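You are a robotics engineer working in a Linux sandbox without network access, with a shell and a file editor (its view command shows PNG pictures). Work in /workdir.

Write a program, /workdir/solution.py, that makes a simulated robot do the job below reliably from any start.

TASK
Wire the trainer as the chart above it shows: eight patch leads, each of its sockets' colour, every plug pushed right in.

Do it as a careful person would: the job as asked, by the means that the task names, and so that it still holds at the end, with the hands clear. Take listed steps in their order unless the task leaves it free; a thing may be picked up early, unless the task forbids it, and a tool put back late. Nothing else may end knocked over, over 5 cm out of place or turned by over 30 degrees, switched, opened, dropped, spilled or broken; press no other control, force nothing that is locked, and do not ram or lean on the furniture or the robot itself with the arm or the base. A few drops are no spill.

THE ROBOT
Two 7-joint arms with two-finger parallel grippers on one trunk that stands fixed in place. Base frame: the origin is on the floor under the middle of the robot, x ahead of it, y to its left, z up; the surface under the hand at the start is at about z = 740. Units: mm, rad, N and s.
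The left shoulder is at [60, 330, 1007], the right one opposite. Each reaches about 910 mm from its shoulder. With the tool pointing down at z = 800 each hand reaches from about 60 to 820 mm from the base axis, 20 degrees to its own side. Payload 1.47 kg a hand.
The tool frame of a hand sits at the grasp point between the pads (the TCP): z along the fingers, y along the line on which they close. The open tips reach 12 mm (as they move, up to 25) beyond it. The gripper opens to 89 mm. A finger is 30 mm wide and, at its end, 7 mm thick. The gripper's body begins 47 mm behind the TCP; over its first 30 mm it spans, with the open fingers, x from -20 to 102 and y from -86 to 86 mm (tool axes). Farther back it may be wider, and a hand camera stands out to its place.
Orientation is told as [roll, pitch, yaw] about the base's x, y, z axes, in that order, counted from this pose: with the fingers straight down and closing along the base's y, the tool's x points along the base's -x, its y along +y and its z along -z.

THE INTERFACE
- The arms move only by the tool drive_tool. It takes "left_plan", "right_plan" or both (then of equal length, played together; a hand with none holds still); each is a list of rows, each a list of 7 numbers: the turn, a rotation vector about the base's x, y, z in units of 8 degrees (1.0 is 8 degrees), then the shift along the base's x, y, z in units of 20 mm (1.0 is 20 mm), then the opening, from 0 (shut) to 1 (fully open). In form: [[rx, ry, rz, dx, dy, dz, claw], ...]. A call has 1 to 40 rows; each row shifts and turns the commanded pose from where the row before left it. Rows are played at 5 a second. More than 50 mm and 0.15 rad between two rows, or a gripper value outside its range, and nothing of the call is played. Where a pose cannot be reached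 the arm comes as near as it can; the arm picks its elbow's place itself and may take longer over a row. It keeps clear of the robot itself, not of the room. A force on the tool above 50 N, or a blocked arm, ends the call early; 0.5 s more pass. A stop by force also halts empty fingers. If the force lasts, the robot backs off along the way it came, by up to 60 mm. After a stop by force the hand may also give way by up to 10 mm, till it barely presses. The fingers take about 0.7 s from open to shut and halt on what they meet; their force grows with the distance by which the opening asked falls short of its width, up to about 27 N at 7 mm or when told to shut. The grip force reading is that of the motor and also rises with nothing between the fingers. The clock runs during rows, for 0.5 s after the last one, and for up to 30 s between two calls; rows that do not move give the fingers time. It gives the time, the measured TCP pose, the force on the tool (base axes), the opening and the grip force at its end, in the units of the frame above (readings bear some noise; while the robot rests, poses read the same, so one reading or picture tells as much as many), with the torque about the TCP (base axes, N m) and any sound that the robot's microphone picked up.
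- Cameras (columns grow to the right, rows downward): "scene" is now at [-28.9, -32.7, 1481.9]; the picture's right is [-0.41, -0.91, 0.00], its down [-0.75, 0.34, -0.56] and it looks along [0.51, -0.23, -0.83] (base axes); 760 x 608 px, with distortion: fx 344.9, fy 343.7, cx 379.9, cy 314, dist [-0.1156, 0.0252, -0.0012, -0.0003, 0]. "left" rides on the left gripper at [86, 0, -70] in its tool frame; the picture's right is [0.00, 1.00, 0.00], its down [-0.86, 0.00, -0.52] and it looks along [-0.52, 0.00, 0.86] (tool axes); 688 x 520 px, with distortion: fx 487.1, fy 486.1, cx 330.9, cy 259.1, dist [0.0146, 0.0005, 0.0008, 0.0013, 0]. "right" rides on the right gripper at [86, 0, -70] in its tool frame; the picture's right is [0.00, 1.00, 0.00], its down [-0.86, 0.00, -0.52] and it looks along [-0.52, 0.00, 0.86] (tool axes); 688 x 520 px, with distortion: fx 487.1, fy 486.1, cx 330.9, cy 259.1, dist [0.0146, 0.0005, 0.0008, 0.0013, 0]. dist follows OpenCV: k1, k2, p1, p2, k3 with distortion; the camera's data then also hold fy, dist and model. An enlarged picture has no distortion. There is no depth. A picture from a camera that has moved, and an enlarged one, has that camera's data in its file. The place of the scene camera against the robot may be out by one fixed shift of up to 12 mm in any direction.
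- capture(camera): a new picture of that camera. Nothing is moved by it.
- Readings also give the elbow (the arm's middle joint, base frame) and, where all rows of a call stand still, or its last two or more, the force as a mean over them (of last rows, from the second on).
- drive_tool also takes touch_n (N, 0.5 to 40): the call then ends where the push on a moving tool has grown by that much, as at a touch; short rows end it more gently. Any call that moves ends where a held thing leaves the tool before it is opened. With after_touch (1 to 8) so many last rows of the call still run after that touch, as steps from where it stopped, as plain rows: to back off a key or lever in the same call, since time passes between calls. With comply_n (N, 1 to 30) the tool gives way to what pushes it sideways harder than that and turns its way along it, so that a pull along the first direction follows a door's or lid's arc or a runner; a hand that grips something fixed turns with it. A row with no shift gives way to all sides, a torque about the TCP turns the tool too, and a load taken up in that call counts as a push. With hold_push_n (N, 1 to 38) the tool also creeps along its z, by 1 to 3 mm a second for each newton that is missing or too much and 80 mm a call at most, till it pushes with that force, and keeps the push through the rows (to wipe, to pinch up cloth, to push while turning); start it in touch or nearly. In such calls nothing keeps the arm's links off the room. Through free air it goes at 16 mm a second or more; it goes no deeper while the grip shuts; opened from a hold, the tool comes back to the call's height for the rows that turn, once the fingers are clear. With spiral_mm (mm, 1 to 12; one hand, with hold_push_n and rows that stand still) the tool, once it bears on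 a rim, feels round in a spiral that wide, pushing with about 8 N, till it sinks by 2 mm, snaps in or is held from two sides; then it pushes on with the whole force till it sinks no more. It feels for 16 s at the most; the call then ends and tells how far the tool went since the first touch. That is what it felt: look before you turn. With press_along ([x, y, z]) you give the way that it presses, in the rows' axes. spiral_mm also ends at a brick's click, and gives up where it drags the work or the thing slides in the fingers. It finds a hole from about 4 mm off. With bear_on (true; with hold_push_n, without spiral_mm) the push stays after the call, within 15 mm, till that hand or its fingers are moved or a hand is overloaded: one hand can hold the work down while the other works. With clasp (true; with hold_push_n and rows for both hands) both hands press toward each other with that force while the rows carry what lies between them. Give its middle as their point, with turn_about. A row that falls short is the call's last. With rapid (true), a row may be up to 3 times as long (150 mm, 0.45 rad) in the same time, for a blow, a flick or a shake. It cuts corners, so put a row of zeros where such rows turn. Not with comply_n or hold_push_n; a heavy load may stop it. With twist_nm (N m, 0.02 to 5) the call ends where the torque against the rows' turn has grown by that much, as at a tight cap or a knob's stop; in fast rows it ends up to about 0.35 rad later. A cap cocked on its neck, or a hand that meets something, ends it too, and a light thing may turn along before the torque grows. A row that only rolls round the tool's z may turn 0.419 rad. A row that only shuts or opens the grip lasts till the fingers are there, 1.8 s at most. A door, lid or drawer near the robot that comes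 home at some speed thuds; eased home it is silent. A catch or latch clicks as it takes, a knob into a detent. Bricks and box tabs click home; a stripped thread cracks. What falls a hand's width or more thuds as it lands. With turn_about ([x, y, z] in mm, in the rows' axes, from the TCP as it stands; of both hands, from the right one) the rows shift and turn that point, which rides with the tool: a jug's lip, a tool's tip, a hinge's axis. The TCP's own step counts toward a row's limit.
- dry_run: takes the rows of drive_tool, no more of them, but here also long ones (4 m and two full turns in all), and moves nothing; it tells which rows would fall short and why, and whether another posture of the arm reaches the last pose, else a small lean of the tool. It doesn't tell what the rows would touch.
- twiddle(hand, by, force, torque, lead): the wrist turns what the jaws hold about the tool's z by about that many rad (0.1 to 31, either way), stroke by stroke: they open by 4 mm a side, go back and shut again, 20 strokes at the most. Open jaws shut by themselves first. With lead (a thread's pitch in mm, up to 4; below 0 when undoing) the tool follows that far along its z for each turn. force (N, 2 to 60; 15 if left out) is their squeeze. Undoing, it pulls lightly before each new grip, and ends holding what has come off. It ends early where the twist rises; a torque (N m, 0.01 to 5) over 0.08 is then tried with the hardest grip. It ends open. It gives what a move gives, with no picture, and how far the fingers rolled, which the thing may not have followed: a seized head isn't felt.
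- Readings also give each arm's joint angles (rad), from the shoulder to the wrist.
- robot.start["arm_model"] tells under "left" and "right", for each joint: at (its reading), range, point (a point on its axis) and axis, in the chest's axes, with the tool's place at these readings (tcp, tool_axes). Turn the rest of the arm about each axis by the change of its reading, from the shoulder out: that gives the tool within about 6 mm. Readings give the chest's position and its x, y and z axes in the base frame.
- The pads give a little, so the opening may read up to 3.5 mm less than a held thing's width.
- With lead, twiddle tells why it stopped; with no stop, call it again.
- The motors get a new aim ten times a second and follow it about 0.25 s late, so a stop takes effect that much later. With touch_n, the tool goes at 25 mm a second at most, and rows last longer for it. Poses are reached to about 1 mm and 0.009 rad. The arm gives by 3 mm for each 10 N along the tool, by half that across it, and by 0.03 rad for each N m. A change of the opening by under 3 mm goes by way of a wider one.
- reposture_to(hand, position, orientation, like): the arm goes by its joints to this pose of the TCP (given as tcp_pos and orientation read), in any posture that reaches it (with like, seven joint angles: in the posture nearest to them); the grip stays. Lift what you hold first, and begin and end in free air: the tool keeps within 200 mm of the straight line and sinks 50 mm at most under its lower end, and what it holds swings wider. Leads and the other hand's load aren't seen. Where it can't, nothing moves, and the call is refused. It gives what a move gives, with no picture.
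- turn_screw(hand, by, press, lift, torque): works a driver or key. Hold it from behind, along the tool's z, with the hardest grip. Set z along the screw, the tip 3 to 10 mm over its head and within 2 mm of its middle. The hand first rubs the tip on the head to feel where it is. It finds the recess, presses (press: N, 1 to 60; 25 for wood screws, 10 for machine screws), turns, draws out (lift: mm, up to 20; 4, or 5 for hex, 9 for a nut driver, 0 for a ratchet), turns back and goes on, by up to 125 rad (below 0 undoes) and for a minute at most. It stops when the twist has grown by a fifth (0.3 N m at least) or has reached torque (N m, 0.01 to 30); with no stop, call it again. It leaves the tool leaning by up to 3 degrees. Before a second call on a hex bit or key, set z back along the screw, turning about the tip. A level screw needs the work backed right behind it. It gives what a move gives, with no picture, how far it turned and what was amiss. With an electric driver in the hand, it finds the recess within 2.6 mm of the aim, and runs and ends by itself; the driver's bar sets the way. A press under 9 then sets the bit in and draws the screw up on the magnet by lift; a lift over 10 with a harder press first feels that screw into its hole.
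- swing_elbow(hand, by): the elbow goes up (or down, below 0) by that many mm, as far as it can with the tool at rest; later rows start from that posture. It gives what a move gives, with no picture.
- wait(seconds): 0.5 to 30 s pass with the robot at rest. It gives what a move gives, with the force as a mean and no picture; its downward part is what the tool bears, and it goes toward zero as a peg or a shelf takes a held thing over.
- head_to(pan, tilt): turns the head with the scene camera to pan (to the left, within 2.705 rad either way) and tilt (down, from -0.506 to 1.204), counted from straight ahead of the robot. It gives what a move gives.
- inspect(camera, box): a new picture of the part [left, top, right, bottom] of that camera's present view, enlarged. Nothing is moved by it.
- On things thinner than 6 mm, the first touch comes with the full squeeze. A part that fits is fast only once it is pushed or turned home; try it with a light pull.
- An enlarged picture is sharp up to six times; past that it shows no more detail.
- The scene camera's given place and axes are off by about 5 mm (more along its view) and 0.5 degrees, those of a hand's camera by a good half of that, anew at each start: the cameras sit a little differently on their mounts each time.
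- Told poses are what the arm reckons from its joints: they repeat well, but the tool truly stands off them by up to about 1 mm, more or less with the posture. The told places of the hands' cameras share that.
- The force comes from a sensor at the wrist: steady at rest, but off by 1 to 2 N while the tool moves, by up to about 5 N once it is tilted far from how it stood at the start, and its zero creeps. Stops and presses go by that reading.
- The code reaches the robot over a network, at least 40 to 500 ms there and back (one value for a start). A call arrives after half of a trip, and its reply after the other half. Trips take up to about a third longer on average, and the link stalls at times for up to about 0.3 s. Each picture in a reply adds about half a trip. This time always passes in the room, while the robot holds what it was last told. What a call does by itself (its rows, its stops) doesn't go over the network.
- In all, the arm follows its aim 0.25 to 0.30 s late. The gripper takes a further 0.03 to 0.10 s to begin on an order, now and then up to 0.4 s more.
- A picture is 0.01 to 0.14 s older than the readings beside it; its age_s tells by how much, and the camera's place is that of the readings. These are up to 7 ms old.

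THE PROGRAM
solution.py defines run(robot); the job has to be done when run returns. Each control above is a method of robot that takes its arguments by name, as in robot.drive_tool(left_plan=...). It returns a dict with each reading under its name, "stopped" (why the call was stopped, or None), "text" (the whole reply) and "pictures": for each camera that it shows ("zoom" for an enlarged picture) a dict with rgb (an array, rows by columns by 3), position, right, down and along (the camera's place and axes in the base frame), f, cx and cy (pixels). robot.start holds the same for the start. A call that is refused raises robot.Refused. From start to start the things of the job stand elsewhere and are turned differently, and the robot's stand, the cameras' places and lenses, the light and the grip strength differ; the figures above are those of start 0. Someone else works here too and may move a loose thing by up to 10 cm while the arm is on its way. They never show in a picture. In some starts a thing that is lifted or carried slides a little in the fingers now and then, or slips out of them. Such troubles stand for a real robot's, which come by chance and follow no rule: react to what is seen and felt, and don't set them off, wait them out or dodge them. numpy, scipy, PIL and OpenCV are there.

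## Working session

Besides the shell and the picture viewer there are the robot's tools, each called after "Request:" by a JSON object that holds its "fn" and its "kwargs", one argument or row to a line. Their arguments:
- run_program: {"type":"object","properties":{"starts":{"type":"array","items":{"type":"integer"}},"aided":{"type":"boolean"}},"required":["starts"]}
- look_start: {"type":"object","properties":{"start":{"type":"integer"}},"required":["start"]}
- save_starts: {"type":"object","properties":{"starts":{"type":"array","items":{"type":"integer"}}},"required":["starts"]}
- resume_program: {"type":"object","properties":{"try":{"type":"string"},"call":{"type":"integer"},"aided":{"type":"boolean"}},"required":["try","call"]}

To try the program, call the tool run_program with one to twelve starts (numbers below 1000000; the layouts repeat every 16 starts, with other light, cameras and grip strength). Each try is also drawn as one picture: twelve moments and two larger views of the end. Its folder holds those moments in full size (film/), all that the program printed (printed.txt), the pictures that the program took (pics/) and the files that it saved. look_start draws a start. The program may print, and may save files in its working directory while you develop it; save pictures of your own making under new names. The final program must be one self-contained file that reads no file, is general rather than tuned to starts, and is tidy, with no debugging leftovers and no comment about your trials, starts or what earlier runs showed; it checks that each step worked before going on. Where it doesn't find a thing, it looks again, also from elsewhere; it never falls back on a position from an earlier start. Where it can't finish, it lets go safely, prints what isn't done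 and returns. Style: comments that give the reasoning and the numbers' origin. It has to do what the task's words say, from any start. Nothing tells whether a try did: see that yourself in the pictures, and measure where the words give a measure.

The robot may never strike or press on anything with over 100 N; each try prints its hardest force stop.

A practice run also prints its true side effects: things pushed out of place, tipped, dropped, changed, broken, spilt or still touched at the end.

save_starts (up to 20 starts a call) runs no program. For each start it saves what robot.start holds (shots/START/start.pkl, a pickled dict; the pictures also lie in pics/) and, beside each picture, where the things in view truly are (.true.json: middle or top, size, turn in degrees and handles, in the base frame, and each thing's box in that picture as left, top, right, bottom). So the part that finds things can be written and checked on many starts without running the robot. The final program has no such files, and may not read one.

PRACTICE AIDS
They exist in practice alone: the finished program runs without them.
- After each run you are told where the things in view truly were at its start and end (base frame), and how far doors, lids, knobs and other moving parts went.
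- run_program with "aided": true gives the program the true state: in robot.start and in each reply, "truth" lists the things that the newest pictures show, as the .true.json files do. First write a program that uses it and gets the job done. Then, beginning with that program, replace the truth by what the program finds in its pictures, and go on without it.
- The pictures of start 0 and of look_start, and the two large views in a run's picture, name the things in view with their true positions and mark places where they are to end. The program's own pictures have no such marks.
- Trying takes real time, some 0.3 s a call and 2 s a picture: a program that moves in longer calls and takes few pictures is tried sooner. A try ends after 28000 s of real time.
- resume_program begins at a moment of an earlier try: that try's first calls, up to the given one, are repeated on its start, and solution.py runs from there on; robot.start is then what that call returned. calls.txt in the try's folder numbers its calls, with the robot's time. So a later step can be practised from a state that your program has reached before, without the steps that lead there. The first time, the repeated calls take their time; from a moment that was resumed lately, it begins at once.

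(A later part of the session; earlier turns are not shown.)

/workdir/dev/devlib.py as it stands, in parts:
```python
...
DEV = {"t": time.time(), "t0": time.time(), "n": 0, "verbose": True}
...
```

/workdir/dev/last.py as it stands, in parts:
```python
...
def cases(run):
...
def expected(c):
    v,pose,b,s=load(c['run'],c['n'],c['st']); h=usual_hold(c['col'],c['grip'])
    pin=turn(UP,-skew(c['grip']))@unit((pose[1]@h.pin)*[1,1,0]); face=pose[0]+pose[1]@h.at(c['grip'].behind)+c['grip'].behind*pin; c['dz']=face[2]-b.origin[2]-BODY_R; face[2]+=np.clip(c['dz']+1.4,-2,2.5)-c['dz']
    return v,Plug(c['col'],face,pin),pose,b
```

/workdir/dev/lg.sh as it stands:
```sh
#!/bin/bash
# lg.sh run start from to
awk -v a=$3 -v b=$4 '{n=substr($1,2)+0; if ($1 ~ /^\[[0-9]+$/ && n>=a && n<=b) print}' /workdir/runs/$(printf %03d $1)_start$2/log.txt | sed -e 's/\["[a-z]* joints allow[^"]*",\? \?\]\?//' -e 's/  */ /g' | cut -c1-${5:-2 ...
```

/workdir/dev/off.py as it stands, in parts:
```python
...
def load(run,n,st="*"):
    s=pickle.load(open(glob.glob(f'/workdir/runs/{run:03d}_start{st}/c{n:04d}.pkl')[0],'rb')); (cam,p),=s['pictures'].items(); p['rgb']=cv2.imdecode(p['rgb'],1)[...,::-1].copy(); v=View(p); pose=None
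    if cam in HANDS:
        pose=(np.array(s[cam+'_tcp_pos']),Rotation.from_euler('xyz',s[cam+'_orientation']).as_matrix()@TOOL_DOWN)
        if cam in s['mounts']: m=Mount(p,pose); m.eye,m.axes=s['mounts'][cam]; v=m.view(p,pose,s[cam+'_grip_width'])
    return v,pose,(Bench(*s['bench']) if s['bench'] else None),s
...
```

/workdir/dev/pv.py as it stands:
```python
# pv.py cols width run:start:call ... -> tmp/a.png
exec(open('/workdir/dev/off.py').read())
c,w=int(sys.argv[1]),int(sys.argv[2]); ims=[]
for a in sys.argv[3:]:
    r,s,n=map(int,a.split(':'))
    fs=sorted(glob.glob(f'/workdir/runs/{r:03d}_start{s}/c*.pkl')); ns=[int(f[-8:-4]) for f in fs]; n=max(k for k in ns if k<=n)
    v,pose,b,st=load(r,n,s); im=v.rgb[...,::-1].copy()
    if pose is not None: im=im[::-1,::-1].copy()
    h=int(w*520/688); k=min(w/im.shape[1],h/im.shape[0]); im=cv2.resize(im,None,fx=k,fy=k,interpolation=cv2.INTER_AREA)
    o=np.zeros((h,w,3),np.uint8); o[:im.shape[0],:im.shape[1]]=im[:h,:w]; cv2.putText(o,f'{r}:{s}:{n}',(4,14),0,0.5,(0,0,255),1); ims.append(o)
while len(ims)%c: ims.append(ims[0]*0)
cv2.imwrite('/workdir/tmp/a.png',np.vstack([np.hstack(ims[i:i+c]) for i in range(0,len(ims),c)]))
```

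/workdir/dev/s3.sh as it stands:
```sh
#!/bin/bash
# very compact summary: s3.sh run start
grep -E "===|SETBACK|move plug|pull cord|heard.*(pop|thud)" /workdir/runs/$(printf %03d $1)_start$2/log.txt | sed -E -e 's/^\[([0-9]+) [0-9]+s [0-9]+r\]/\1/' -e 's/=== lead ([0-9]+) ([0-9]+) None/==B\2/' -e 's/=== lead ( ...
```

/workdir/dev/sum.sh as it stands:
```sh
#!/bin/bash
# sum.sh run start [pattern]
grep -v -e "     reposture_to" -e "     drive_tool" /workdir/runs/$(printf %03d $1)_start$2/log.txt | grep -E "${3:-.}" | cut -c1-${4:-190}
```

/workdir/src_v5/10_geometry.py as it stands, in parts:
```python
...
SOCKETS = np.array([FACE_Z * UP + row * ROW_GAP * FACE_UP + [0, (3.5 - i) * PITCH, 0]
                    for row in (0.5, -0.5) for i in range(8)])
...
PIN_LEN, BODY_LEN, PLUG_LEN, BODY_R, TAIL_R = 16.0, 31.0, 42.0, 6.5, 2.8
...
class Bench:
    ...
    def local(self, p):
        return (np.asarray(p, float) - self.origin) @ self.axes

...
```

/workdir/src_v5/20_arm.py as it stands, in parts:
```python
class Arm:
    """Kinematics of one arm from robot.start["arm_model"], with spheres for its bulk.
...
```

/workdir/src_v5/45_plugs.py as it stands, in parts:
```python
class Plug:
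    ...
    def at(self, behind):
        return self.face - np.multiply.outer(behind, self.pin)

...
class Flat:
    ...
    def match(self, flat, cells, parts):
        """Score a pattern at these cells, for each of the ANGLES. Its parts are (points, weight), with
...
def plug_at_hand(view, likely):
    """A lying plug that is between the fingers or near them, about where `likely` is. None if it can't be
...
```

```bash
cd /workdir; python dev/ctx.py 18 "snap|go into|slipped|held thing"
```

```text
32@636 B8 l(116,207|-0.6,-0.8) g60/35/19/40 t-0.1 w11.9 !left hand was stop
33@295 T3 r(-159,-229|-0.0,-1.0) g90/0/8/26 t-0.6 @270<0.1 -0.0 0 0.99> w12.0 CG[-10.] t-0.3 @280<-6.5 1.0 -0 0.92> F t-0.4 @283<5.4 -0.0 -0 0.92> w12.0 g0.5/2.4 p6.5 PF8.2 !yellow plug didn't
35@453 T4 l(-177,252|0.1,1.0) g60/0/19/26 t0.3 @409<-15.4 0.0 12 0.69> F t0.3 @412<5.7 -0.0 6 0.79> w12.3 g-0.3/3.5 p-2.4 p-1.8 p-0.7 p-1.5 p-1.5 g-0.9/3.6 p-1.0 p-1.0 p0.5 p-1.1 p-0.8 !pin didn't go into
35@635 T4 l(-177,-47|-0.3,-0.9) g90/0/19/26 t0.4 @577<0.2 -0.9 -12 0.90> w12.0 CG[] t0.2 @587<-11.4 -0.9 6 0.86> F t0.2 @590<1.0 0.3 8 0.91> w12.9 g-1.6/1.4 p-0.3 p-0.2 p-0.3 p-0.4 p-0.4 g-1.5/1.1 p-0.9 p-0.9 p-0.5 p-0.8 p-0.9 !pin didn't go into
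36@403 T3 r(-99,-176|-1.0,-0.2) g120/0/19/26 t0.2 w12.8 CG[-5.7] t0.3 @390<-0.2 -0.2 -5 0.68> w12.1 g-3.2/1.2 p10.0 PF21.1 !yellow plug didn't
36@469 T3 r(-179,-238|-0.0,-1.0) g60/0/19/26 t0.4 @419<2.0 4.3 12 0.55> F t0.1 @422<4.3 0.7 6 0.55> w12.8 p1.1 p1.2 p1.4 p1.6 p1.5 p1.4 p1.5 p1.5 p1.7 p1.5 !pin didn't go into
36@654 T3 l(-175,-228|-0.1,-1.0) g90/0/19/26 t0.4 @599<-1.6 -0.0 -0 0.92> w12.1 CG[] t0.5 @609<-7.8 -0.1 6 0.81> F t4.1 @612<-14.2 0.8 11 0.73> F t0.5 @615<-0.3 0.1 12 0.69> w12.4 p-5.1 p-5.0 p-5.4 p-5.4 p-5.3 p-5.1 p-4.9 p-1.0 !yellow plug slippe
38@341 T7 r(-165,57|-0.1,1.0) g90/0/19/26 t1.1 @272<9.4 1.0 12 0.88> F t1.1 @275<2.0 -2.0 6 0.97> w12.0 CG[4.5] t3.4 @285<-8.0 0.0 6 0.87> F t3.7 @288<-8.8 1.0 12 0.74> F t2.7 @291<-6.2 0.7 12 0.67> F t3.4 @294<-2.1 0.8 12 0.65> w12.8 g-0.3/-4.4 p-0.6 p-0.4 p-0.1 p0.1 p0.7 p0.6 p1.0 p0.9 p1.3 p2.4 !pin didn't go into
43@221 B15 r(-199,-339|-0.0,-1.0) g60/0/19/18 t-0.4 @205<6.1 0.0 -0 0.86> w12.1 g0.4/2.6 p6.9 PF8.8 !green plug didn't 
44@500 T4 l(-137,191|-0.8,0.6) g90/0/19/26 t1.2 @481<-0.6 -0.0 -0 0.96> w12.5 CG[] t1.3 @491<-12.4 -0.3 10 0.79> F t1.5 @494<-10.7 0.3 8 0.82> F t1.3 @497<1.9 1.0 12 0.77> w12.0 !left hand was stop
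44@593 T4 l(-185,228|-0.7,0.7) g60/0/19/26 t1.3 @545<0.7 -0.0 0 1.00> w12.0 g1.1/-0.3 p7.7 PF16.8 PF16.8 PF16.3 PF16.1 PF15.5 !yellow plug didn't
44@660 T4 r(-207,-113|-0.3,-1.0) g60/0/19/26 t1.3 @614<0.4 -0.9 0 0.99> w12.7 g0.2/1.5 p7.5 PF15.9 PF15.8 PF15.9 PF15.2 PF15.8 !yellow plug didn't
44@785 T4 l(-182,-65|-0.1,-1.0) g90/0/19/26 t1.1 @782<-0.5 -0.1 -0 0.89> w12.7 !left hand was stop
44@852 T4 l(-167,195|-0.6,0.8) g90/0/19/26 t1.3 @823<-2.0 0.0 0 0.87> w12.7 CG[] t1.4 @833<-9.7 1.9 -12 0.50> w12.0 g-5.2/6.7 p9.6 PF19.7 !yellow plug didn't
44@891 T4 r(-204,-101|0.3,-1.0) g60/0/19/26 t1.1 @872<-4.3 -0.0 -0 0.90> F t1.3 @875<3.8 1.0 -0 0.93> w12.7 g1.1/3.1 p7.2 PF8.7 !yellow plug didn't
```

```bash
cd /workdir; cat > tmp/t11.py <<'EOF'
import sys,re,glob
run=int(sys.argv[1])
for d in sorted(glob.glob(f'/workdir/runs/{run:03d}_start*')):
    st=int(d.split('start')[1]); cur=None
    def flush(res):
        global cur
        if cur and any(c.startswith('CG') for c in cur): print(st,lead,' '.join(cur),res)
        cur=None
    for l in open(d+'/log.txt'):
        m=re.match(r'\[(\d+) \d+s \d+r\] (.*)',l)
        if not m: continue
        n,t=m[1],re.sub(r"np\.\w+\(([-\d.]+)\)",r"\1",m[2])
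        if t.startswith('==='): flush('OK'); lead=('B'+t.split()[3]) if t.endswith('None') else 'T'+t.split()[2]; anchor=t.split()[4]
        if t.startswith('berth'):
            v=[float(x) for x in re.findall(r'-?\d+\.\d*',t)[:12]]; y0=(3.5-(int(anchor)%8))*42
            cur=['(%.0f,%.0f|%.1f,%.1f)->(%.0f,%.0f|%.1f,%.1f)'%(v[0],v[1]-y0,v[3],v[4],v[6],v[7]-y0,v[9],v[10])]
        if cur and t.startswith('take'): cur.append(t.split()[1][0])
        if cur and t.startswith('change grip'): cur.append('CG@'+n)
        if cur and t.startswith('at hand') and any(c.startswith('CG') for c in cur): cur.append('%.0f'%float(t.split()[2]))
        if t.startswith('SETBACK'): flush('!'+t[12:28])
    flush('OK')
EOF
python tmp/t11.py 18
```

```text
32 T6 (-180,-165|-0.1,-1.0)->(-150,-202|-0.0,-1.0) r CG@205 -22 3 OK
32 T7 (-177,123|0.4,0.9)->(-216,181|-0.5,0.9) r CG@248 -6 1 !fingers didn't c
32 T7 (-208,184|0.1,1.0)->(-195,187|0.0,1.0) r CG@276 2 OK
32 T3 (-167,-146|0.2,-1.0)->(-180,-202|-0.0,-1.0) r CG@363 -2 OK
32 T4 (-170,172|-0.1,1.0)->(-210,172|0.0,1.0) l CG@436 -30 -1 !fingers didn't c
32 T4 (-214,145|-0.3,0.9)->(-201,196|-0.5,0.9) l CG@465 -17 -10 1 !fingers didn't c
32 T2 (-219,87|-0.4,0.9)->(-176,201|-0.3,1.0) l CG@546 1 OK
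33 T3 (-159,-166|-0.0,-1.0)->(-180,-202|-0.0,-1.0) r CG@277 -6 5 !yellow plug didn
33 T3 (-206,163|-0.2,1.0)->(-201,-196|-0.5,-0.9) r CG@346 -39 !fingers didn't c
33 T3 (-171,-152|-0.5,-0.9)->(-180,-202|-0.0,-1.0) r CG@392 -15 -20 !fingers didn't c
33 T7 (-167,-120|-0.1,-1.0)->(-180,-202|-0.0,-1.0) r CG@448 -16 -6 5 OK
33 T4 (-194,191|-0.1,1.0)->(-201,-181|-0.5,-0.9) l CG@527 -10 5 !fingers didn't c
33 T4 (-214,-169|-0.8,-0.6)->(-201,-181|-0.5,-0.9) l CG@556 -0 OK
33 T2 (-138,159|0.0,1.0)->(-201,-181|-0.5,-0.9) l CG@612 -0 OK
34 T7 (-201,-167|-0.2,-1.0)->(-176,-216|-0.3,-1.0) l CG@290 2 OK
34 T3 (-148,-103|-0.2,-1.0)->(-191,-201|-0.3,-1.0) l CG@384 -15 -10 8 -0 OK
34 T4 (-173,-165|-0.1,-1.0)->(-201,-181|-0.5,-0.9) l CG@482 -1 OK
35 T7 (-167,-184|-0.7,-0.7)->(-180,-202|-0.0,-1.0) r CG@319 -12 -4 !fingers came dow
35 T4 (-173,-181|-0.5,-0.9)->(-210,172|0.0,1.0) l CG@478 -22 5 OK
35 T2 (-186,-126|-0.2,-1.0)->(-201,-181|-0.5,-0.9) l CG@531 -4 4 !left hand was st
35 T4 (-177,-110|-0.3,-0.9)->(-201,-181|-0.5,-0.9) l CG@584 -11 1 !pin didn't go in
35 T4 (-146,-87|-0.7,-0.7)->(-201,-181|-0.5,-0.9) l CG@753 -13 -2 !fingers didn't c
36 T5 (-179,-163|-0.1,-1.0)->(-221,-171|-0.3,-1.0) r CG@150 -19 2 OK
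36 T7 (-144,132|-0.6,0.8)->(-195,-187|-0.0,-1.0) r CG@277 -0 OK
36 T3 (-99,-113|-1.0,-0.2)->(-180,-202|-0.0,-1.0) r CG@387 -0 !yellow plug didn
36 T3 (-159,-163|0.1,-1.0)->(-201,-196|-0.5,-0.9) l CG@513 -11 -15 -9 6 !fingers didn't c
36 T3 (-156,-148|-0.1,-1.0)->(-201,-196|-0.5,-0.9) l CG@553 -8 -14 0 !fingers didn't c
36 T3 (-175,-165|-0.1,-1.0)->(-201,-196|-0.5,-0.9) l CG@606 -8 -14 -0 !yellow plug slip
36 T3 (-123,162|0.0,1.0)->(-150,217|0.0,1.0) l CG@692 -26 -4 -3 2 OK
36 T2 (-176,32|-0.5,0.8)->(-150,202|0.0,1.0) l CG@856 -26 3 OK
36 T0 (-189,144|-0.1,1.0)->(-150,202|0.0,1.0) l CG@1111 -25 4 OK
38 T6 (-175,-165|-0.1,-1.0)->(-150,-202|0.0,-1.0) r CG@203 -18 3 OK
38 T7 (-186,136|-0.1,1.0)->(-201,181|-0.5,0.9) r CG@247 -3 0 !fingers didn't c
38 T7 (-165,78|-0.1,1.0)->(-195,187|-0.0,1.0) r CG@282 -8 -9 -6 -2 !pin didn't go in
38 T4 (-166,-98|0.2,-1.0)->(-180,-202|0.0,-1.0) l CG@530 -7 -5 -4 -3 !yellow plug keep
38 T4 (-172,-118|-0.0,-1.0)->(-216,-181|-0.5,-0.9) l CG@569 -4 3 OK
40 T7 (-189,-155|-0.2,-1.0)->(-180,-202|-0.0,-1.0) r CG@232 -19 2 OK
40 T3 (-133,-178|-0.6,-0.8)->(-180,-202|-0.0,-1.0) r CG@315 -8 -7 0 !fingers came dow
40 T3 (-191,-182|-0.6,-0.8)->(-201,-196|-0.5,-0.9) r CG@355 -20 4 OK
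40 T2 (-196,-152|-0.2,-1.0)->(-201,-181|-0.5,-0.9) l CG@463 -2 OK
41 T7 (-196,139|-0.1,1.0)->(-186,181|-0.5,0.9) r CG@246 2 3 !right hand was s
41 T3 (-135,-151|-0.2,-1.0)->(-180,-202|-0.0,-1.0) r CG@345 3 OK
41 T4 (-206,-125|-1.0,-0.3)->(-171,196|-0.5,0.9) l CG@423 -19 -0 OK
41 T2 (-150,145|0.1,1.0)->(-150,202|0.0,1.0) l CG@467 3 OK
43 T6 (-162,-112|0.3,-0.9)->(-150,-202|0.0,-1.0) r CG@318 -26 1 OK
43 T3 (-206,122|-0.2,1.0)->(-206,186|-0.3,1.0) l CG@400 -4 2 OK
43 T7 (-175,-90|-0.1,-1.0)->(-180,-202|0.0,-1.0) r CG@444 -18 -8 2 OK
43 T4 (-200,-143|-0.1,-1.0)->(-186,-196|-0.5,-0.9) l CG@527 1 !fingers didn't c
44 T7 (-198,118|-0.1,1.0)->(-216,-166|-0.5,-0.9) r CG@284 5 OK
44 T3 (-131,-106|-0.4,-0.9)->(-180,-202|-0.0,-1.0) r CG@362 -18 1 !fingers came dow
44 T4 (-137,128|-0.8,0.6)->(-186,181|-0.5,0.9) l CG@488 -12 -11 2 !left hand was st
44 T4 (-198,142|-0.9,0.4)->(-165,202|0.0,1.0) l CG@520 -8 -11 -5 -8 !fingers came dow
44 T4 (-161,119|-0.8,0.6)->(-186,196|-0.5,0.9) l CG@687 19 !fingers didn't c
44 T4 (-157,142|-0.8,0.7)->(-165,202|0.0,1.0) l CG@712 -13 -12 -11 -10 !yellow plug keep
44 T4 (-171,106|-0.7,0.7)->(-201,-181|-0.5,-0.9) l CG@753 -8 -10 -12 -13 !yellow plug keep
44 T4 (-182,-164|0.0,-1.0)->(-186,181|-0.5,0.9) l CG@805 -40 !fingers didn't c
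44 T4 (-167,132|-0.6,0.8)->(-165,202|0.0,1.0) l CG@830 -10 !yellow plug didn
44 T1 (-197,-145|-0.1,-1.0)->(-201,-181|-0.5,-0.9) l CG@1016 -3 2 OK
46 T5 (-185,161|-0.0,1.0)->(-150,217|-0.0,1.0) r CG@146 1 OK
46 T3 (-167,-185|-0.0,-1.0)->(-210,-172|0.0,-1.0) r CG@315 -5 -2 OK
46 T7 (-171,-118|-0.1,-1.0)->(-180,-202|0.0,-1.0) r CG@359 -18 1 OK
46 T0 (-193,155|-0.2,1.0)->(-150,202|-0.0,1.0) l CG@878 -15 2 OK
47 T3 (-112,-188|-0.3,-1.0)->(-201,-196|-0.5,-0.9) l CG@311 -4 5 OK
47 T7 (-129,-121|-0.6,-0.8)->(-180,-202|-0.0,-1.0) r CG@355 -12 -14 !fingers came dow
47 T2 (-190,-150|-0.2,-1.0)->(-216,-181|-0.5,-0.9) l CG@441 1 OK
```

```bash
cd /workdir; python dev/pv.py 4 440 18:32:244 18:32:251 18:32:254 18:32:439 18:32:443 18:33:349 18:36:516 18:36:525 18:38:250 18:38:253 18:44:715 18:44:724 2>&1 | tail -3; ls runs/018_start32/c024*.pkl
```

```text
runs/018_start32/c0241.pkl
runs/018_start32/c0248.pkl
```

```bash
cd /workdir; python dev/pv.py 4 440 18:32:248 18:32:251 18:32:254 18:32:436 18:32:439 18:32:443 18:36:513 18:36:516 18:36:525 18:44:712 18:44:715 18:44:724 2>&1 | tail -3
```

```text
(no output)
```

View /workdir/tmp/a.png

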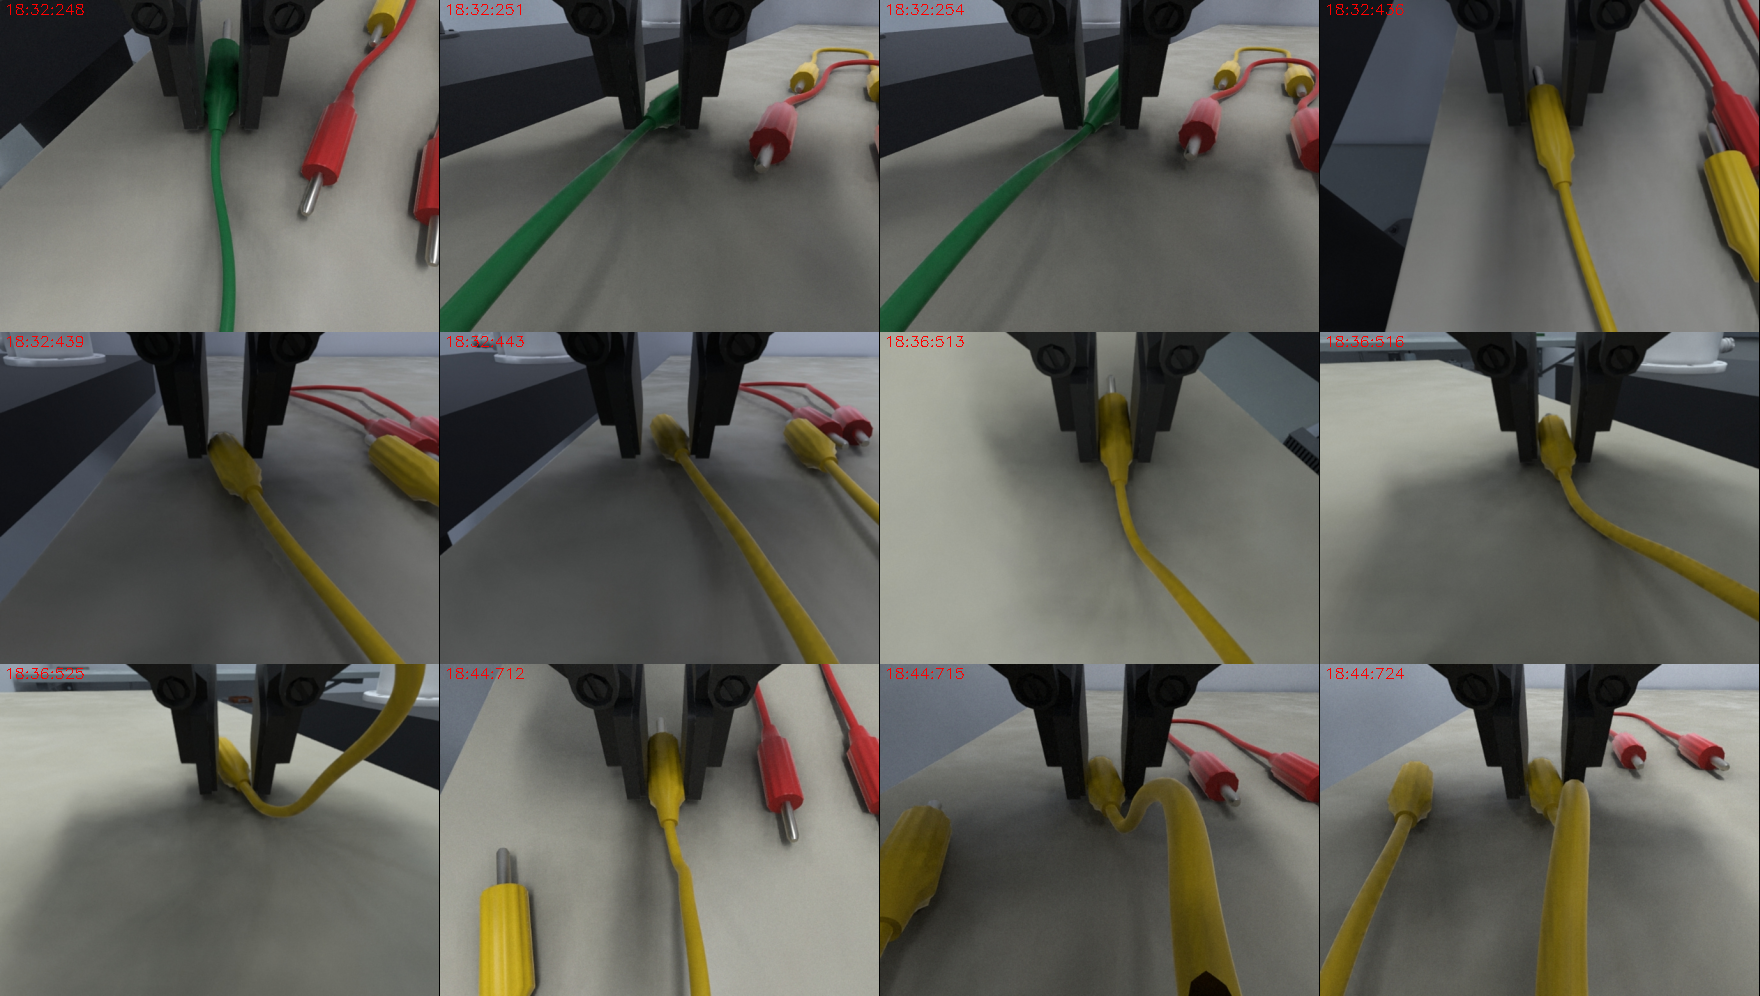

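```bash
cd /workdir; cat > tmp/t12.py <<'EOF'
exec(open('/workdir/dev/last.py').read())
DEV['file']='/dev/null'
R=[]
for run in (16,17,18):
  prev=None
  for c in cases(run):
    first=not(prev and prev['st']==c['st'] and prev['kind']==c['kind'] and c['n']-prev['n']<=4); 
    if not first: R[-1]['res']=c['res'] if R and R[-1]['st']==c['st'] and c['n']-R[-1]['n']<16 else R[-1]['res']
    prev=c
    if not first or c['grip'].twist or c['grip'].slant!=60 or c['kind']=='B': continue
    v,p,pose,b=expected(c); plug_at_hand(v,p); c['x']=np.array([*DEV['score'][1],DEV['score'][0]]); c['grip']=tuple(c['grip'])
    L=[l for l in open(f"/workdir/runs/{run:03d}_start{c['st']}/log.txt") if '=== lead' in l and int(l[1:].split()[0])<c['n']]
    a=int(L[-1].split()[-1]); c['anchor']=a
    c['tail']=b.local(p.at(PLUG_LEN))-SOCKETS[a]*[0,1,0]; c['pin']=p.pin@b.axes; c['cam']=b.local(pose[0]+pose[1]@Arm.CAMERA)-SOCKETS[a]*[0,1,0]
    R.append(c)
pickle.dump(R,open('tmp/geo.pkl','wb'))
EOF
python tmp/t12.py; cat > tmp/t13.py <<'EOF'
import pickle,numpy as np,cv2
R=pickle.load(open('/workdir/tmp/geo.pkl','rb'))
S=3.2; img=np.full((2*420,1100*1,3),255,np.uint8); img=np.full((900,1700,3),255,np.uint8)
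def px(x,y,k): return (int(280+y*2.3+k*850),int(60+(-x-40)*3.0))
for k in (0,1):
    for x in range(-50,-300,-50): cv2.line(img,px(x,-100,k),px(x,230,k),(225,225,225),1); cv2.putText(img,str(x),px(x,-118,k),0,0.4,(0,0,0))
    for y in range(-100,250,50): cv2.line(img,px(-50,y,k),px(-290,y,k),(225,225,225),1); cv2.putText(img,str(y),px(-45,y,k),0,0.4,(0,0,0))
for c in R:
    if c['anchor']<8: continue
    k=int(c['kind']=='C'); s=np.sign(c['tail'][1]); a,l,y,sc=c['x']; a-=2
    col=(0,160,0) if sc>0.75 and abs(a)<4.5 and abs(y)<8 else (255,0,0) if sc>0.55 and a<-4.5 else (0,0,255) if a>4.5 or sc<=0.55 else (0,160,255)
    j=np.random.randn(2)*2.5*k
    t=px(c['tail'][0]+j[0],c['tail'][1]*s+j[1],k); m=px(c['cam'][0]+j[0],c['cam'][1]*s+j[1],k)
    cv2.line(img,t,m,col,1,cv2.LINE_AA); cv2.circle(img,m,5,col,-1); cv2.putText(img,str(c['anchor']),t,0,0.4,col)
cv2.imwrite('/workdir/tmp/a.png',img)
EOF
python tmp/t13.py
```

```text
(no output)
```

View /workdir/tmp/a.png

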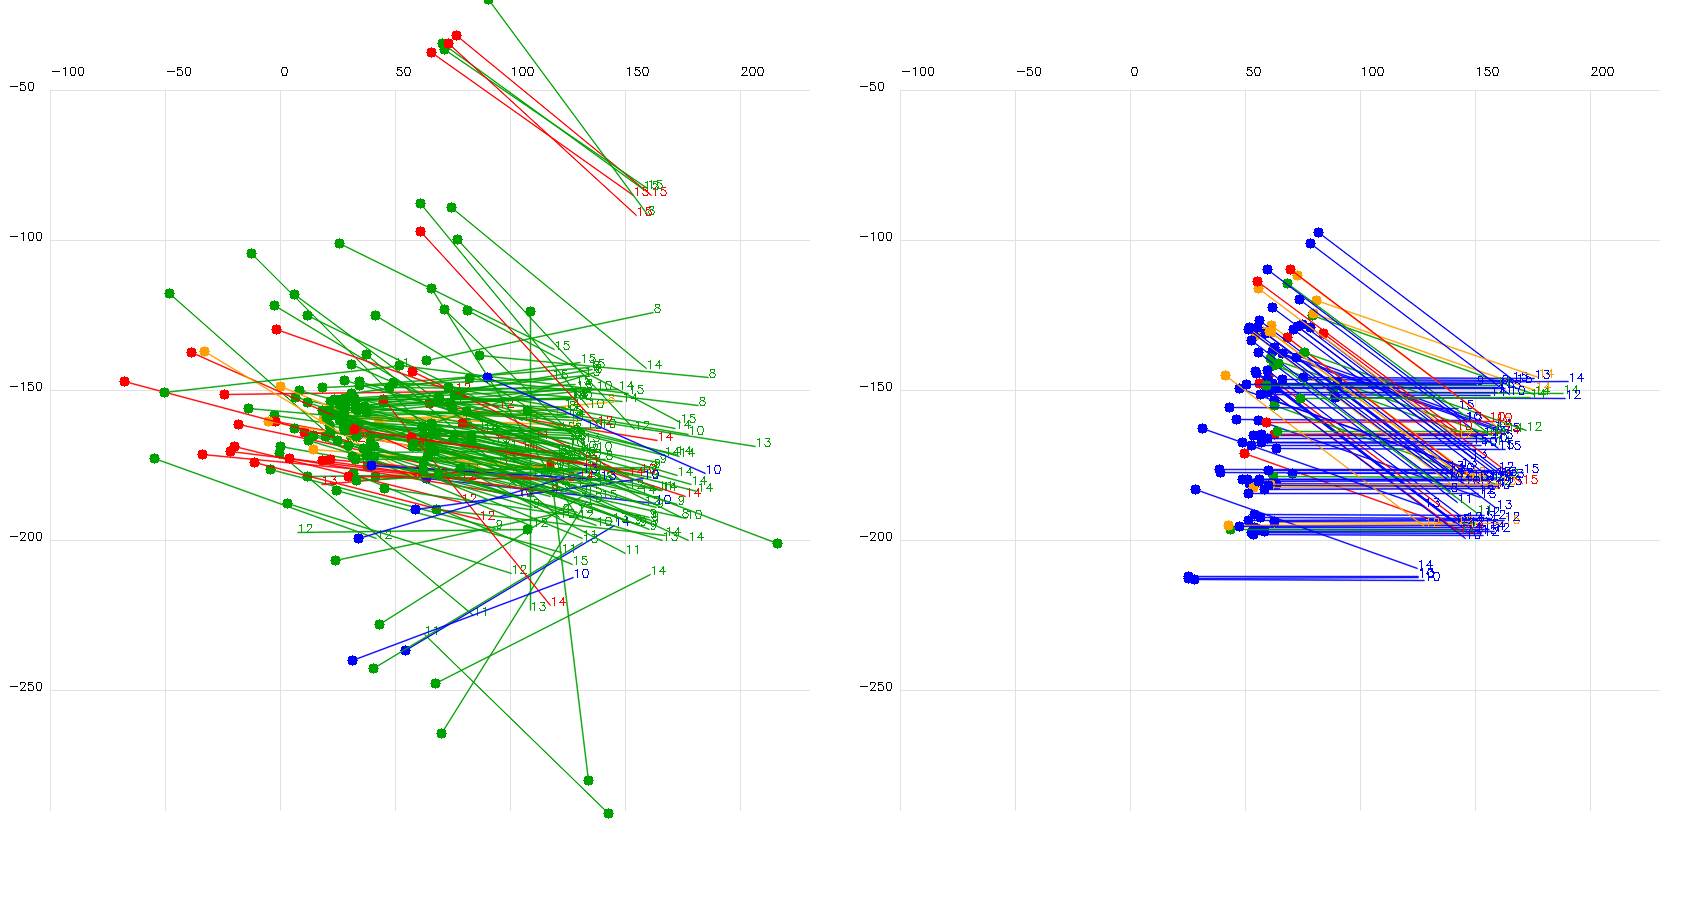

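```bash
cd /workdir; dev/lg.sh 18 44 546 594 150 | grep -v "drive_tool" | cut -c1-130 | head -32; ls runs/018_start44/c05[4-9]*.pkl runs/018_start44/c06[0-6]*.pkl | xargs -n1 basename | tr '\n' ' '; dev/s3.sh 18 46; dev/s3.sh 18 36
```

```text
[548 1043s 1797r] swivel 0.9 0.6 [-0.23 0.98 1.34 1.43 -0.81 1.97 0.28] [-0.53 1.27 1.63 1.37 -0.8 1.31 -1.88]
[549 1043s 1806r] reposture_to left 3.2s 8.5r [627.8 31.8 977.5] F [ 0.3 0.1 -0.3] w 12.0 q [-0.53 1.27 1.62 1.37 -0.79 1.31 -1.88
[551 1048s 1811r] gripped front 1.1 (61) rear -0.3 (0.064)
[551 1048s 1811r] rings [2] bench [ 0.49 -1.42 1.22] hole [0. 0. 0.]
[553 1049s 1815r] rings [2] bench [ 0.39 -1.36 1.18] hole [0. 0. 0.]
[555 1050s 1819r] rings [2] bench [ 0.77 -1.09 1.4 ] hole [0. 0. 0.]
[557 1055s 1832r] probe (0, 0) from [-9.09 -0.53 -0.16] to [ 7.73 -1.39 -0.84] F [-3.6 -1.82 -0.31]
[558 1055s 1834r] stage False [7.73 1.11 0.67] [ 7.76 -1.11 -0.49] F [-1.55 -2.71 -1.91]
[559 1056s 1837r] stage False [11.73 2. 1.06] [10.86 -0.42 -0.11] F [-2.82 -3.03 -2.3 ]
[560 1058s 1840r] stage False [15.73 2.33 1.15] [12.54 -0.44 -0.38] F [-6.86 -3.01 0.03]
[561 1058s 1843r] stage False [19.73 2.68 1.45] [13.63 -0.43 -0.4 ] F [-12.37 -2.45 1.37]
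[562 1060s 1846r] stage False [23.73 3.03 1.77] [15.02 -0.36 -1.08] F [-17.68 -1. 2.77]
[563 1060s 1849r] stage False [27.73 3.32 2.64] [15.41 -0.6 -1.36] F [-23.83 -0.86 4.59]
[564 1062s 1853r] stage False [31.73 3.8 3.72] [17.05 -0.36 -1.59] F [-26.38 -1.52 2.92]
[565 1063s 1858r] push False [16.82 -0.33 -1.4 ] F [-2.68 -1.24 -2.36]
[569 1067s 1870r] stage False [19.72 -0.27 0.17] [15.72 0.22 -0.45] F [-8.56 1.44 1.39]
[570 1068s 1873r] stage False [23.72 -0.44 0.53] [16.81 -0.06 -1.07] F [-15.49 1.64 3.17]
[571 1069s 1875r] push False [16.82 -0.01 -1.05] F [-1.34 -0.7 -2.93]
[575 1073s 1887r] stage False [19.83 -0.04 0.25] [15.76 0.14 -0.74] F [-8.91 0.62 2.73]
[576 1074s 1889r] stage False [23.83 -0.15 0.84] [16.23 -0.26 -1.04] F [-15.49 2.05 3.22]
[577 1075s 1891r] push False [16.32 -0.13 -0.84] F [-1.34 -0.42 -3.04]
[581 1079s 1902r] stage False [19.6 -0.12 0.11] [15.67 0.06 -0.55] F [-9.62 1.6 1.91]
[582 1080s 1904r] stage False [23.6 -0.17 0.56] [16.07 -0.29 -1.12] F [-15.63 1.66 3.41]
[583 1081s 1907r] push False [16.13 -0.15 -1.08] F [-1.55 -0.09 -2.53]
[587 1085s 1918r] stage False [19.28 0.16 0.2 ] [15.36 -0.21 -0.59] F [-8.56 0.72 2.51]
[588 1086s 1920r] stage False [23.28 0.32 0.68] [15.37 -0.39 -0.95] F [-14.43 0.82 3.85]
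[589 1087s 1922r] push False [15.51 -0.22 -0.94] F [-2.05 -0.01 -0.78]
[593 1093s 1938r] SETBACK the yellow plug didn't snap into socket 4
[593 1093s 1938r] swivel 8.9 0.0 [-0.52 1.25 1.6 1.35 -0.77 1.31 -1.9 ] [-0.45 0.76 1.27 1.99 -0.37 0.68 2.21]
[594 1093s 1952r] reposture_to left 5.7s 14.0r [456. -80.9 897.5] F [ 0.1 -0.2 -0.1] w 12.0 q [-0.42 0.71 1.23 1.99 -0.29 0.67 2.1
c0541.pkl c0545.pkl c0551.pkl c0553.pkl c0555.pkl c0599.pkl c0603.pkl c0610.pkl c0614.pkl c0620.pkl c0622.pkl c0624.pkl c0667.pkl  B12@15 B13@55 B14@93 T5@125 B15@167 T6@198 B11@227 T3@284 {292 !! the left arm was stopped: stopped (left hand): the forc} T3@295 T7@340 B10@383 T4@442 T2@474 {495 pull cord yellow [-138 9 1]} {501 !! the fingers didn't close on the yellow lead alone} T2@504 {527 !! not taken} T2@528 {548 !! not taken} T2@549 {569 !! not taken} T2@570 {590 !! not taken} T2@591 {611 !! not taken} T2@612 {632 !! not taken} T2@633 {653 !! not taken} T2@654 {674 !! not taken} T2@675 {695 !! not taken} T2@696 {716 !! not taken} T2@717 {737 !! not taken} B9@738 B8@777 {781 move plug blue [ 78 277 6 ]} {793 !! a lead had to be moved first} B8@794 T1@831 T0@860
 B12@16 B13@63 B14@101 T5@132 B15@175 {183 pull cord green [-142 -313 1]} {192 !! a lead had to be moved first} B15@195 T6@230 T7@259 B11@326 T3@365 {403 !! the yellow plug didn't snap into socket 3} T3@409 {469 !! the pin didn't go into socket 3} T3@475 {490 !! the fingers didn't close on the yellow lead alone} T3@493 {527 !! the fingers didn't close on the yellow lead alone} T3@530 {564 !! the fingers didn't close on the yellow lead alone} T3@567 {584 !! the fingers didn't close on the yellow lead alone} T3@587 {654 !! the yellow plug slipped out of the fingers} T3@658 {709 POP} {731 THUD} B10@739 {761 !! the yellow plug isn't where it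 was} B10@762 T4@801 T2@830 T3@880 {900 !! not taken} T3@901 {923 !! not taken} T3@924 {947 !! not taken} T3@948 {971 !! not taken} T3@972 {991 !! not taken} B9@992 B8@1031 T1@1064 T0@1093
```

```bash
cd /workdir; ls runs/018_start46/c04[2-9]*.pkl runs/018_start46/c050*.pkl runs/018_start36/c0[67][0-9]*.pkl | xargs -n1 basename | tr -d 'c.pkl' | tr '\n' ' '; python dev/pv.py 3 580 18:44:551 18:44:555 18:44:620 18:44:624 18:44:599 18:44:667
```

```text
0606 0609 0612 0615 0621 0623 0625 0642 0644 0646 0658 0662 0666 0670 0674 0681 0685 0692 0695 0699 0702 0705 0711 0728 0730 0734 0738 0742 0746 0750 0754 0757 0759 0761 0762 0765 0769 0775 0779 0787 0789 0799 0424 0426 0428 0440 0442 0446 0449 0453 0456 0462 0472 0474 0478 0482 0486 0490 0494 0504 
```

View /workdir/tmp/a.png

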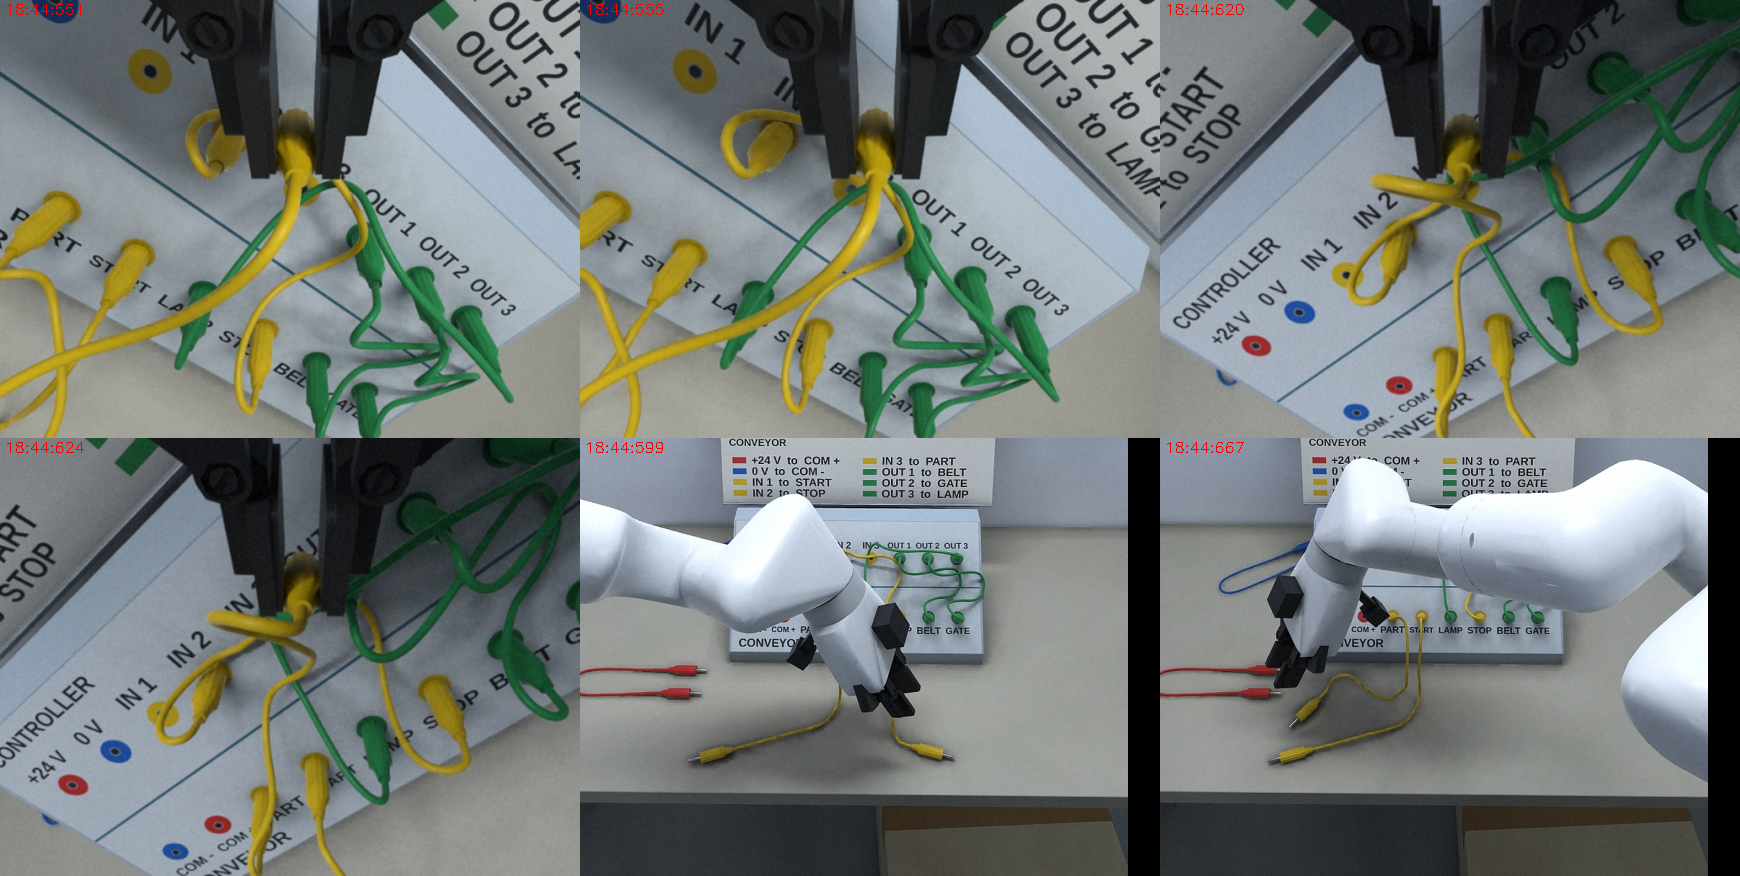

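```bash
cd /workdir; ls runs/018_start44/c0[23][0-9]*.pkl | xargs -n1 basename | tr -d 'c.pkl' | tr '\n' ' '; echo; dev/s3.sh 18 44 30 | cut -c1-400; dev/sum.sh 18 44 "way in [37] " | head;  dev/sum.sh 18 46 "lay |free plug 11" 150 | sed -n '4,14p'
```

```text
0202 0204 0207 0210 0214 0223 0233 0235 0239 0243 0247 0253 0263 0265 0269 0273 0277 0284 0287 0293 0303 0305 0309 0315 0319 0327 0337 0342 0344 0348 0352 0362 0365 0368 0371 0374 0377 0381 0387 0397 0399 
 B12@15 B13@54 B14@92 T5@123 {132 pull cord green [-109 -247} {140 !! the fingers didn't clos} T5@143 {154 !! the fingers came down o} T5@157 {161 move plug green [-138 -285} {174 !! not taken} T5@175 B15@204 T6@235 T7@265 B11@305 T3@344 {368 !! the fingers came down o} T3@371 B10@399 {416 !! the left hand can't be } B10@422 T4@462 {500 !! STOP the held thing lef} T4@502 {532 !! the fingers came d
[15 28s 42r] way in 7 left (np.float64(1.0), 55)
[15 28s 42r] way in 7 right (np.float64(0.4), -40)
[54 106s 206r] way in 3 left (np.float64(0.6), 40)
[54 106s 207r] way in 3 right (np.float64(0.6), -47)
[270 512s 901r] way in 7 left None
[270 512s 901r] way in 7 right (np.float64(0.4), -40)
[349 674s 1180r] way in 3 left (np.float64(0.6), 40)
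[349 674s 1180r] way in 3 right (np.float64(1.0), -40)
[375 719s 1250r] way in 3 left (np.float64(0.6), 40)
[375 719s 1250r] way in 3 right (np.float64(1.0), -40)
[172 405s 688r] lay [  -3.72 -223.11    6.5 ] 3.8 [-150.  -349.     6.5] [ 0.01 -1.    0.  ] heading [-0.01  1.    0.  ]
[243 560s 930r] lay [-47.66 249.62   6.5 ] 10.1 [-195.   133.     6.5] [-0.01  1.    0.  ] heading [ 0.71 -0.7   0.  ]
[283 650s 1075r] free plug 11 [-142.19   88.82    6.5 ] [0.25 0.97 0.  ] expected [-195.   133.     6.5] [-0.01  1.    0.  ]
[289 665s 1090r] free plug 11 [-144.89   88.3     6.5 ] [0.24 0.97 0.  ] expected [-142.19   88.82    6.5 ] [0.25 0.97 0.  ]
[300 693s 1124r] free plug 11 [-144.61   89.34    6.5 ] [0.24 0.97 0.  ] expected [-144.89   88.3     6.5 ] [0.24 0.97 0.  ]
[395 888s 1437r] free plug 11 [-186.13  314.29    6.5 ] [0.06 1.   0.  ] expected [-144.61   89.34    6.5 ] [0.24 0.97 0.  ]
[399 895s 1444r] free plug 11 [-141.99  290.03    6.5 ] [ 0. -1.  0.] expected [-144.61   89.34    6.5 ] [0.24 0.97 0.  ]
[403 901s 1450r] free plug 11 [-142.52  289.84    6.5 ] [ 0.01 -1.    0.  ] expected [-144.61   89.34    6.5 ] [0.24 0.97 0.  ]
[407 908s 1462r] lay [-143.04  287.85    6.5 ] 9.9 [-165.   265.     6.5] [-0.01  1.    0.  ] heading [ 0.71 -0.7   0.  ]
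[491 1078s 1713r] free plug 11 [-78.95  80.23   6.5 ] [0.74 0.67 0.  ] expected [-144.61   89.34    6.5 ] [0.24 0.97 0.  ]
[742 1488s 2194r] lay [-113.38  152.68    6.5 ] 3.5 [-195.   277.     6.5] [-0.01  1.    0.  ] heading [ 0.71 -0.7   0.  ]
```

```bash
cd /workdir; python dev/pv.py 4 440 18:44:293 18:44:303 18:44:305 18:44:344 18:44:381 18:44:387 18:44:397 18:44:399 18:46:283 18:46:383 18:46:395 18:46:504
```

```text
(no output)
```

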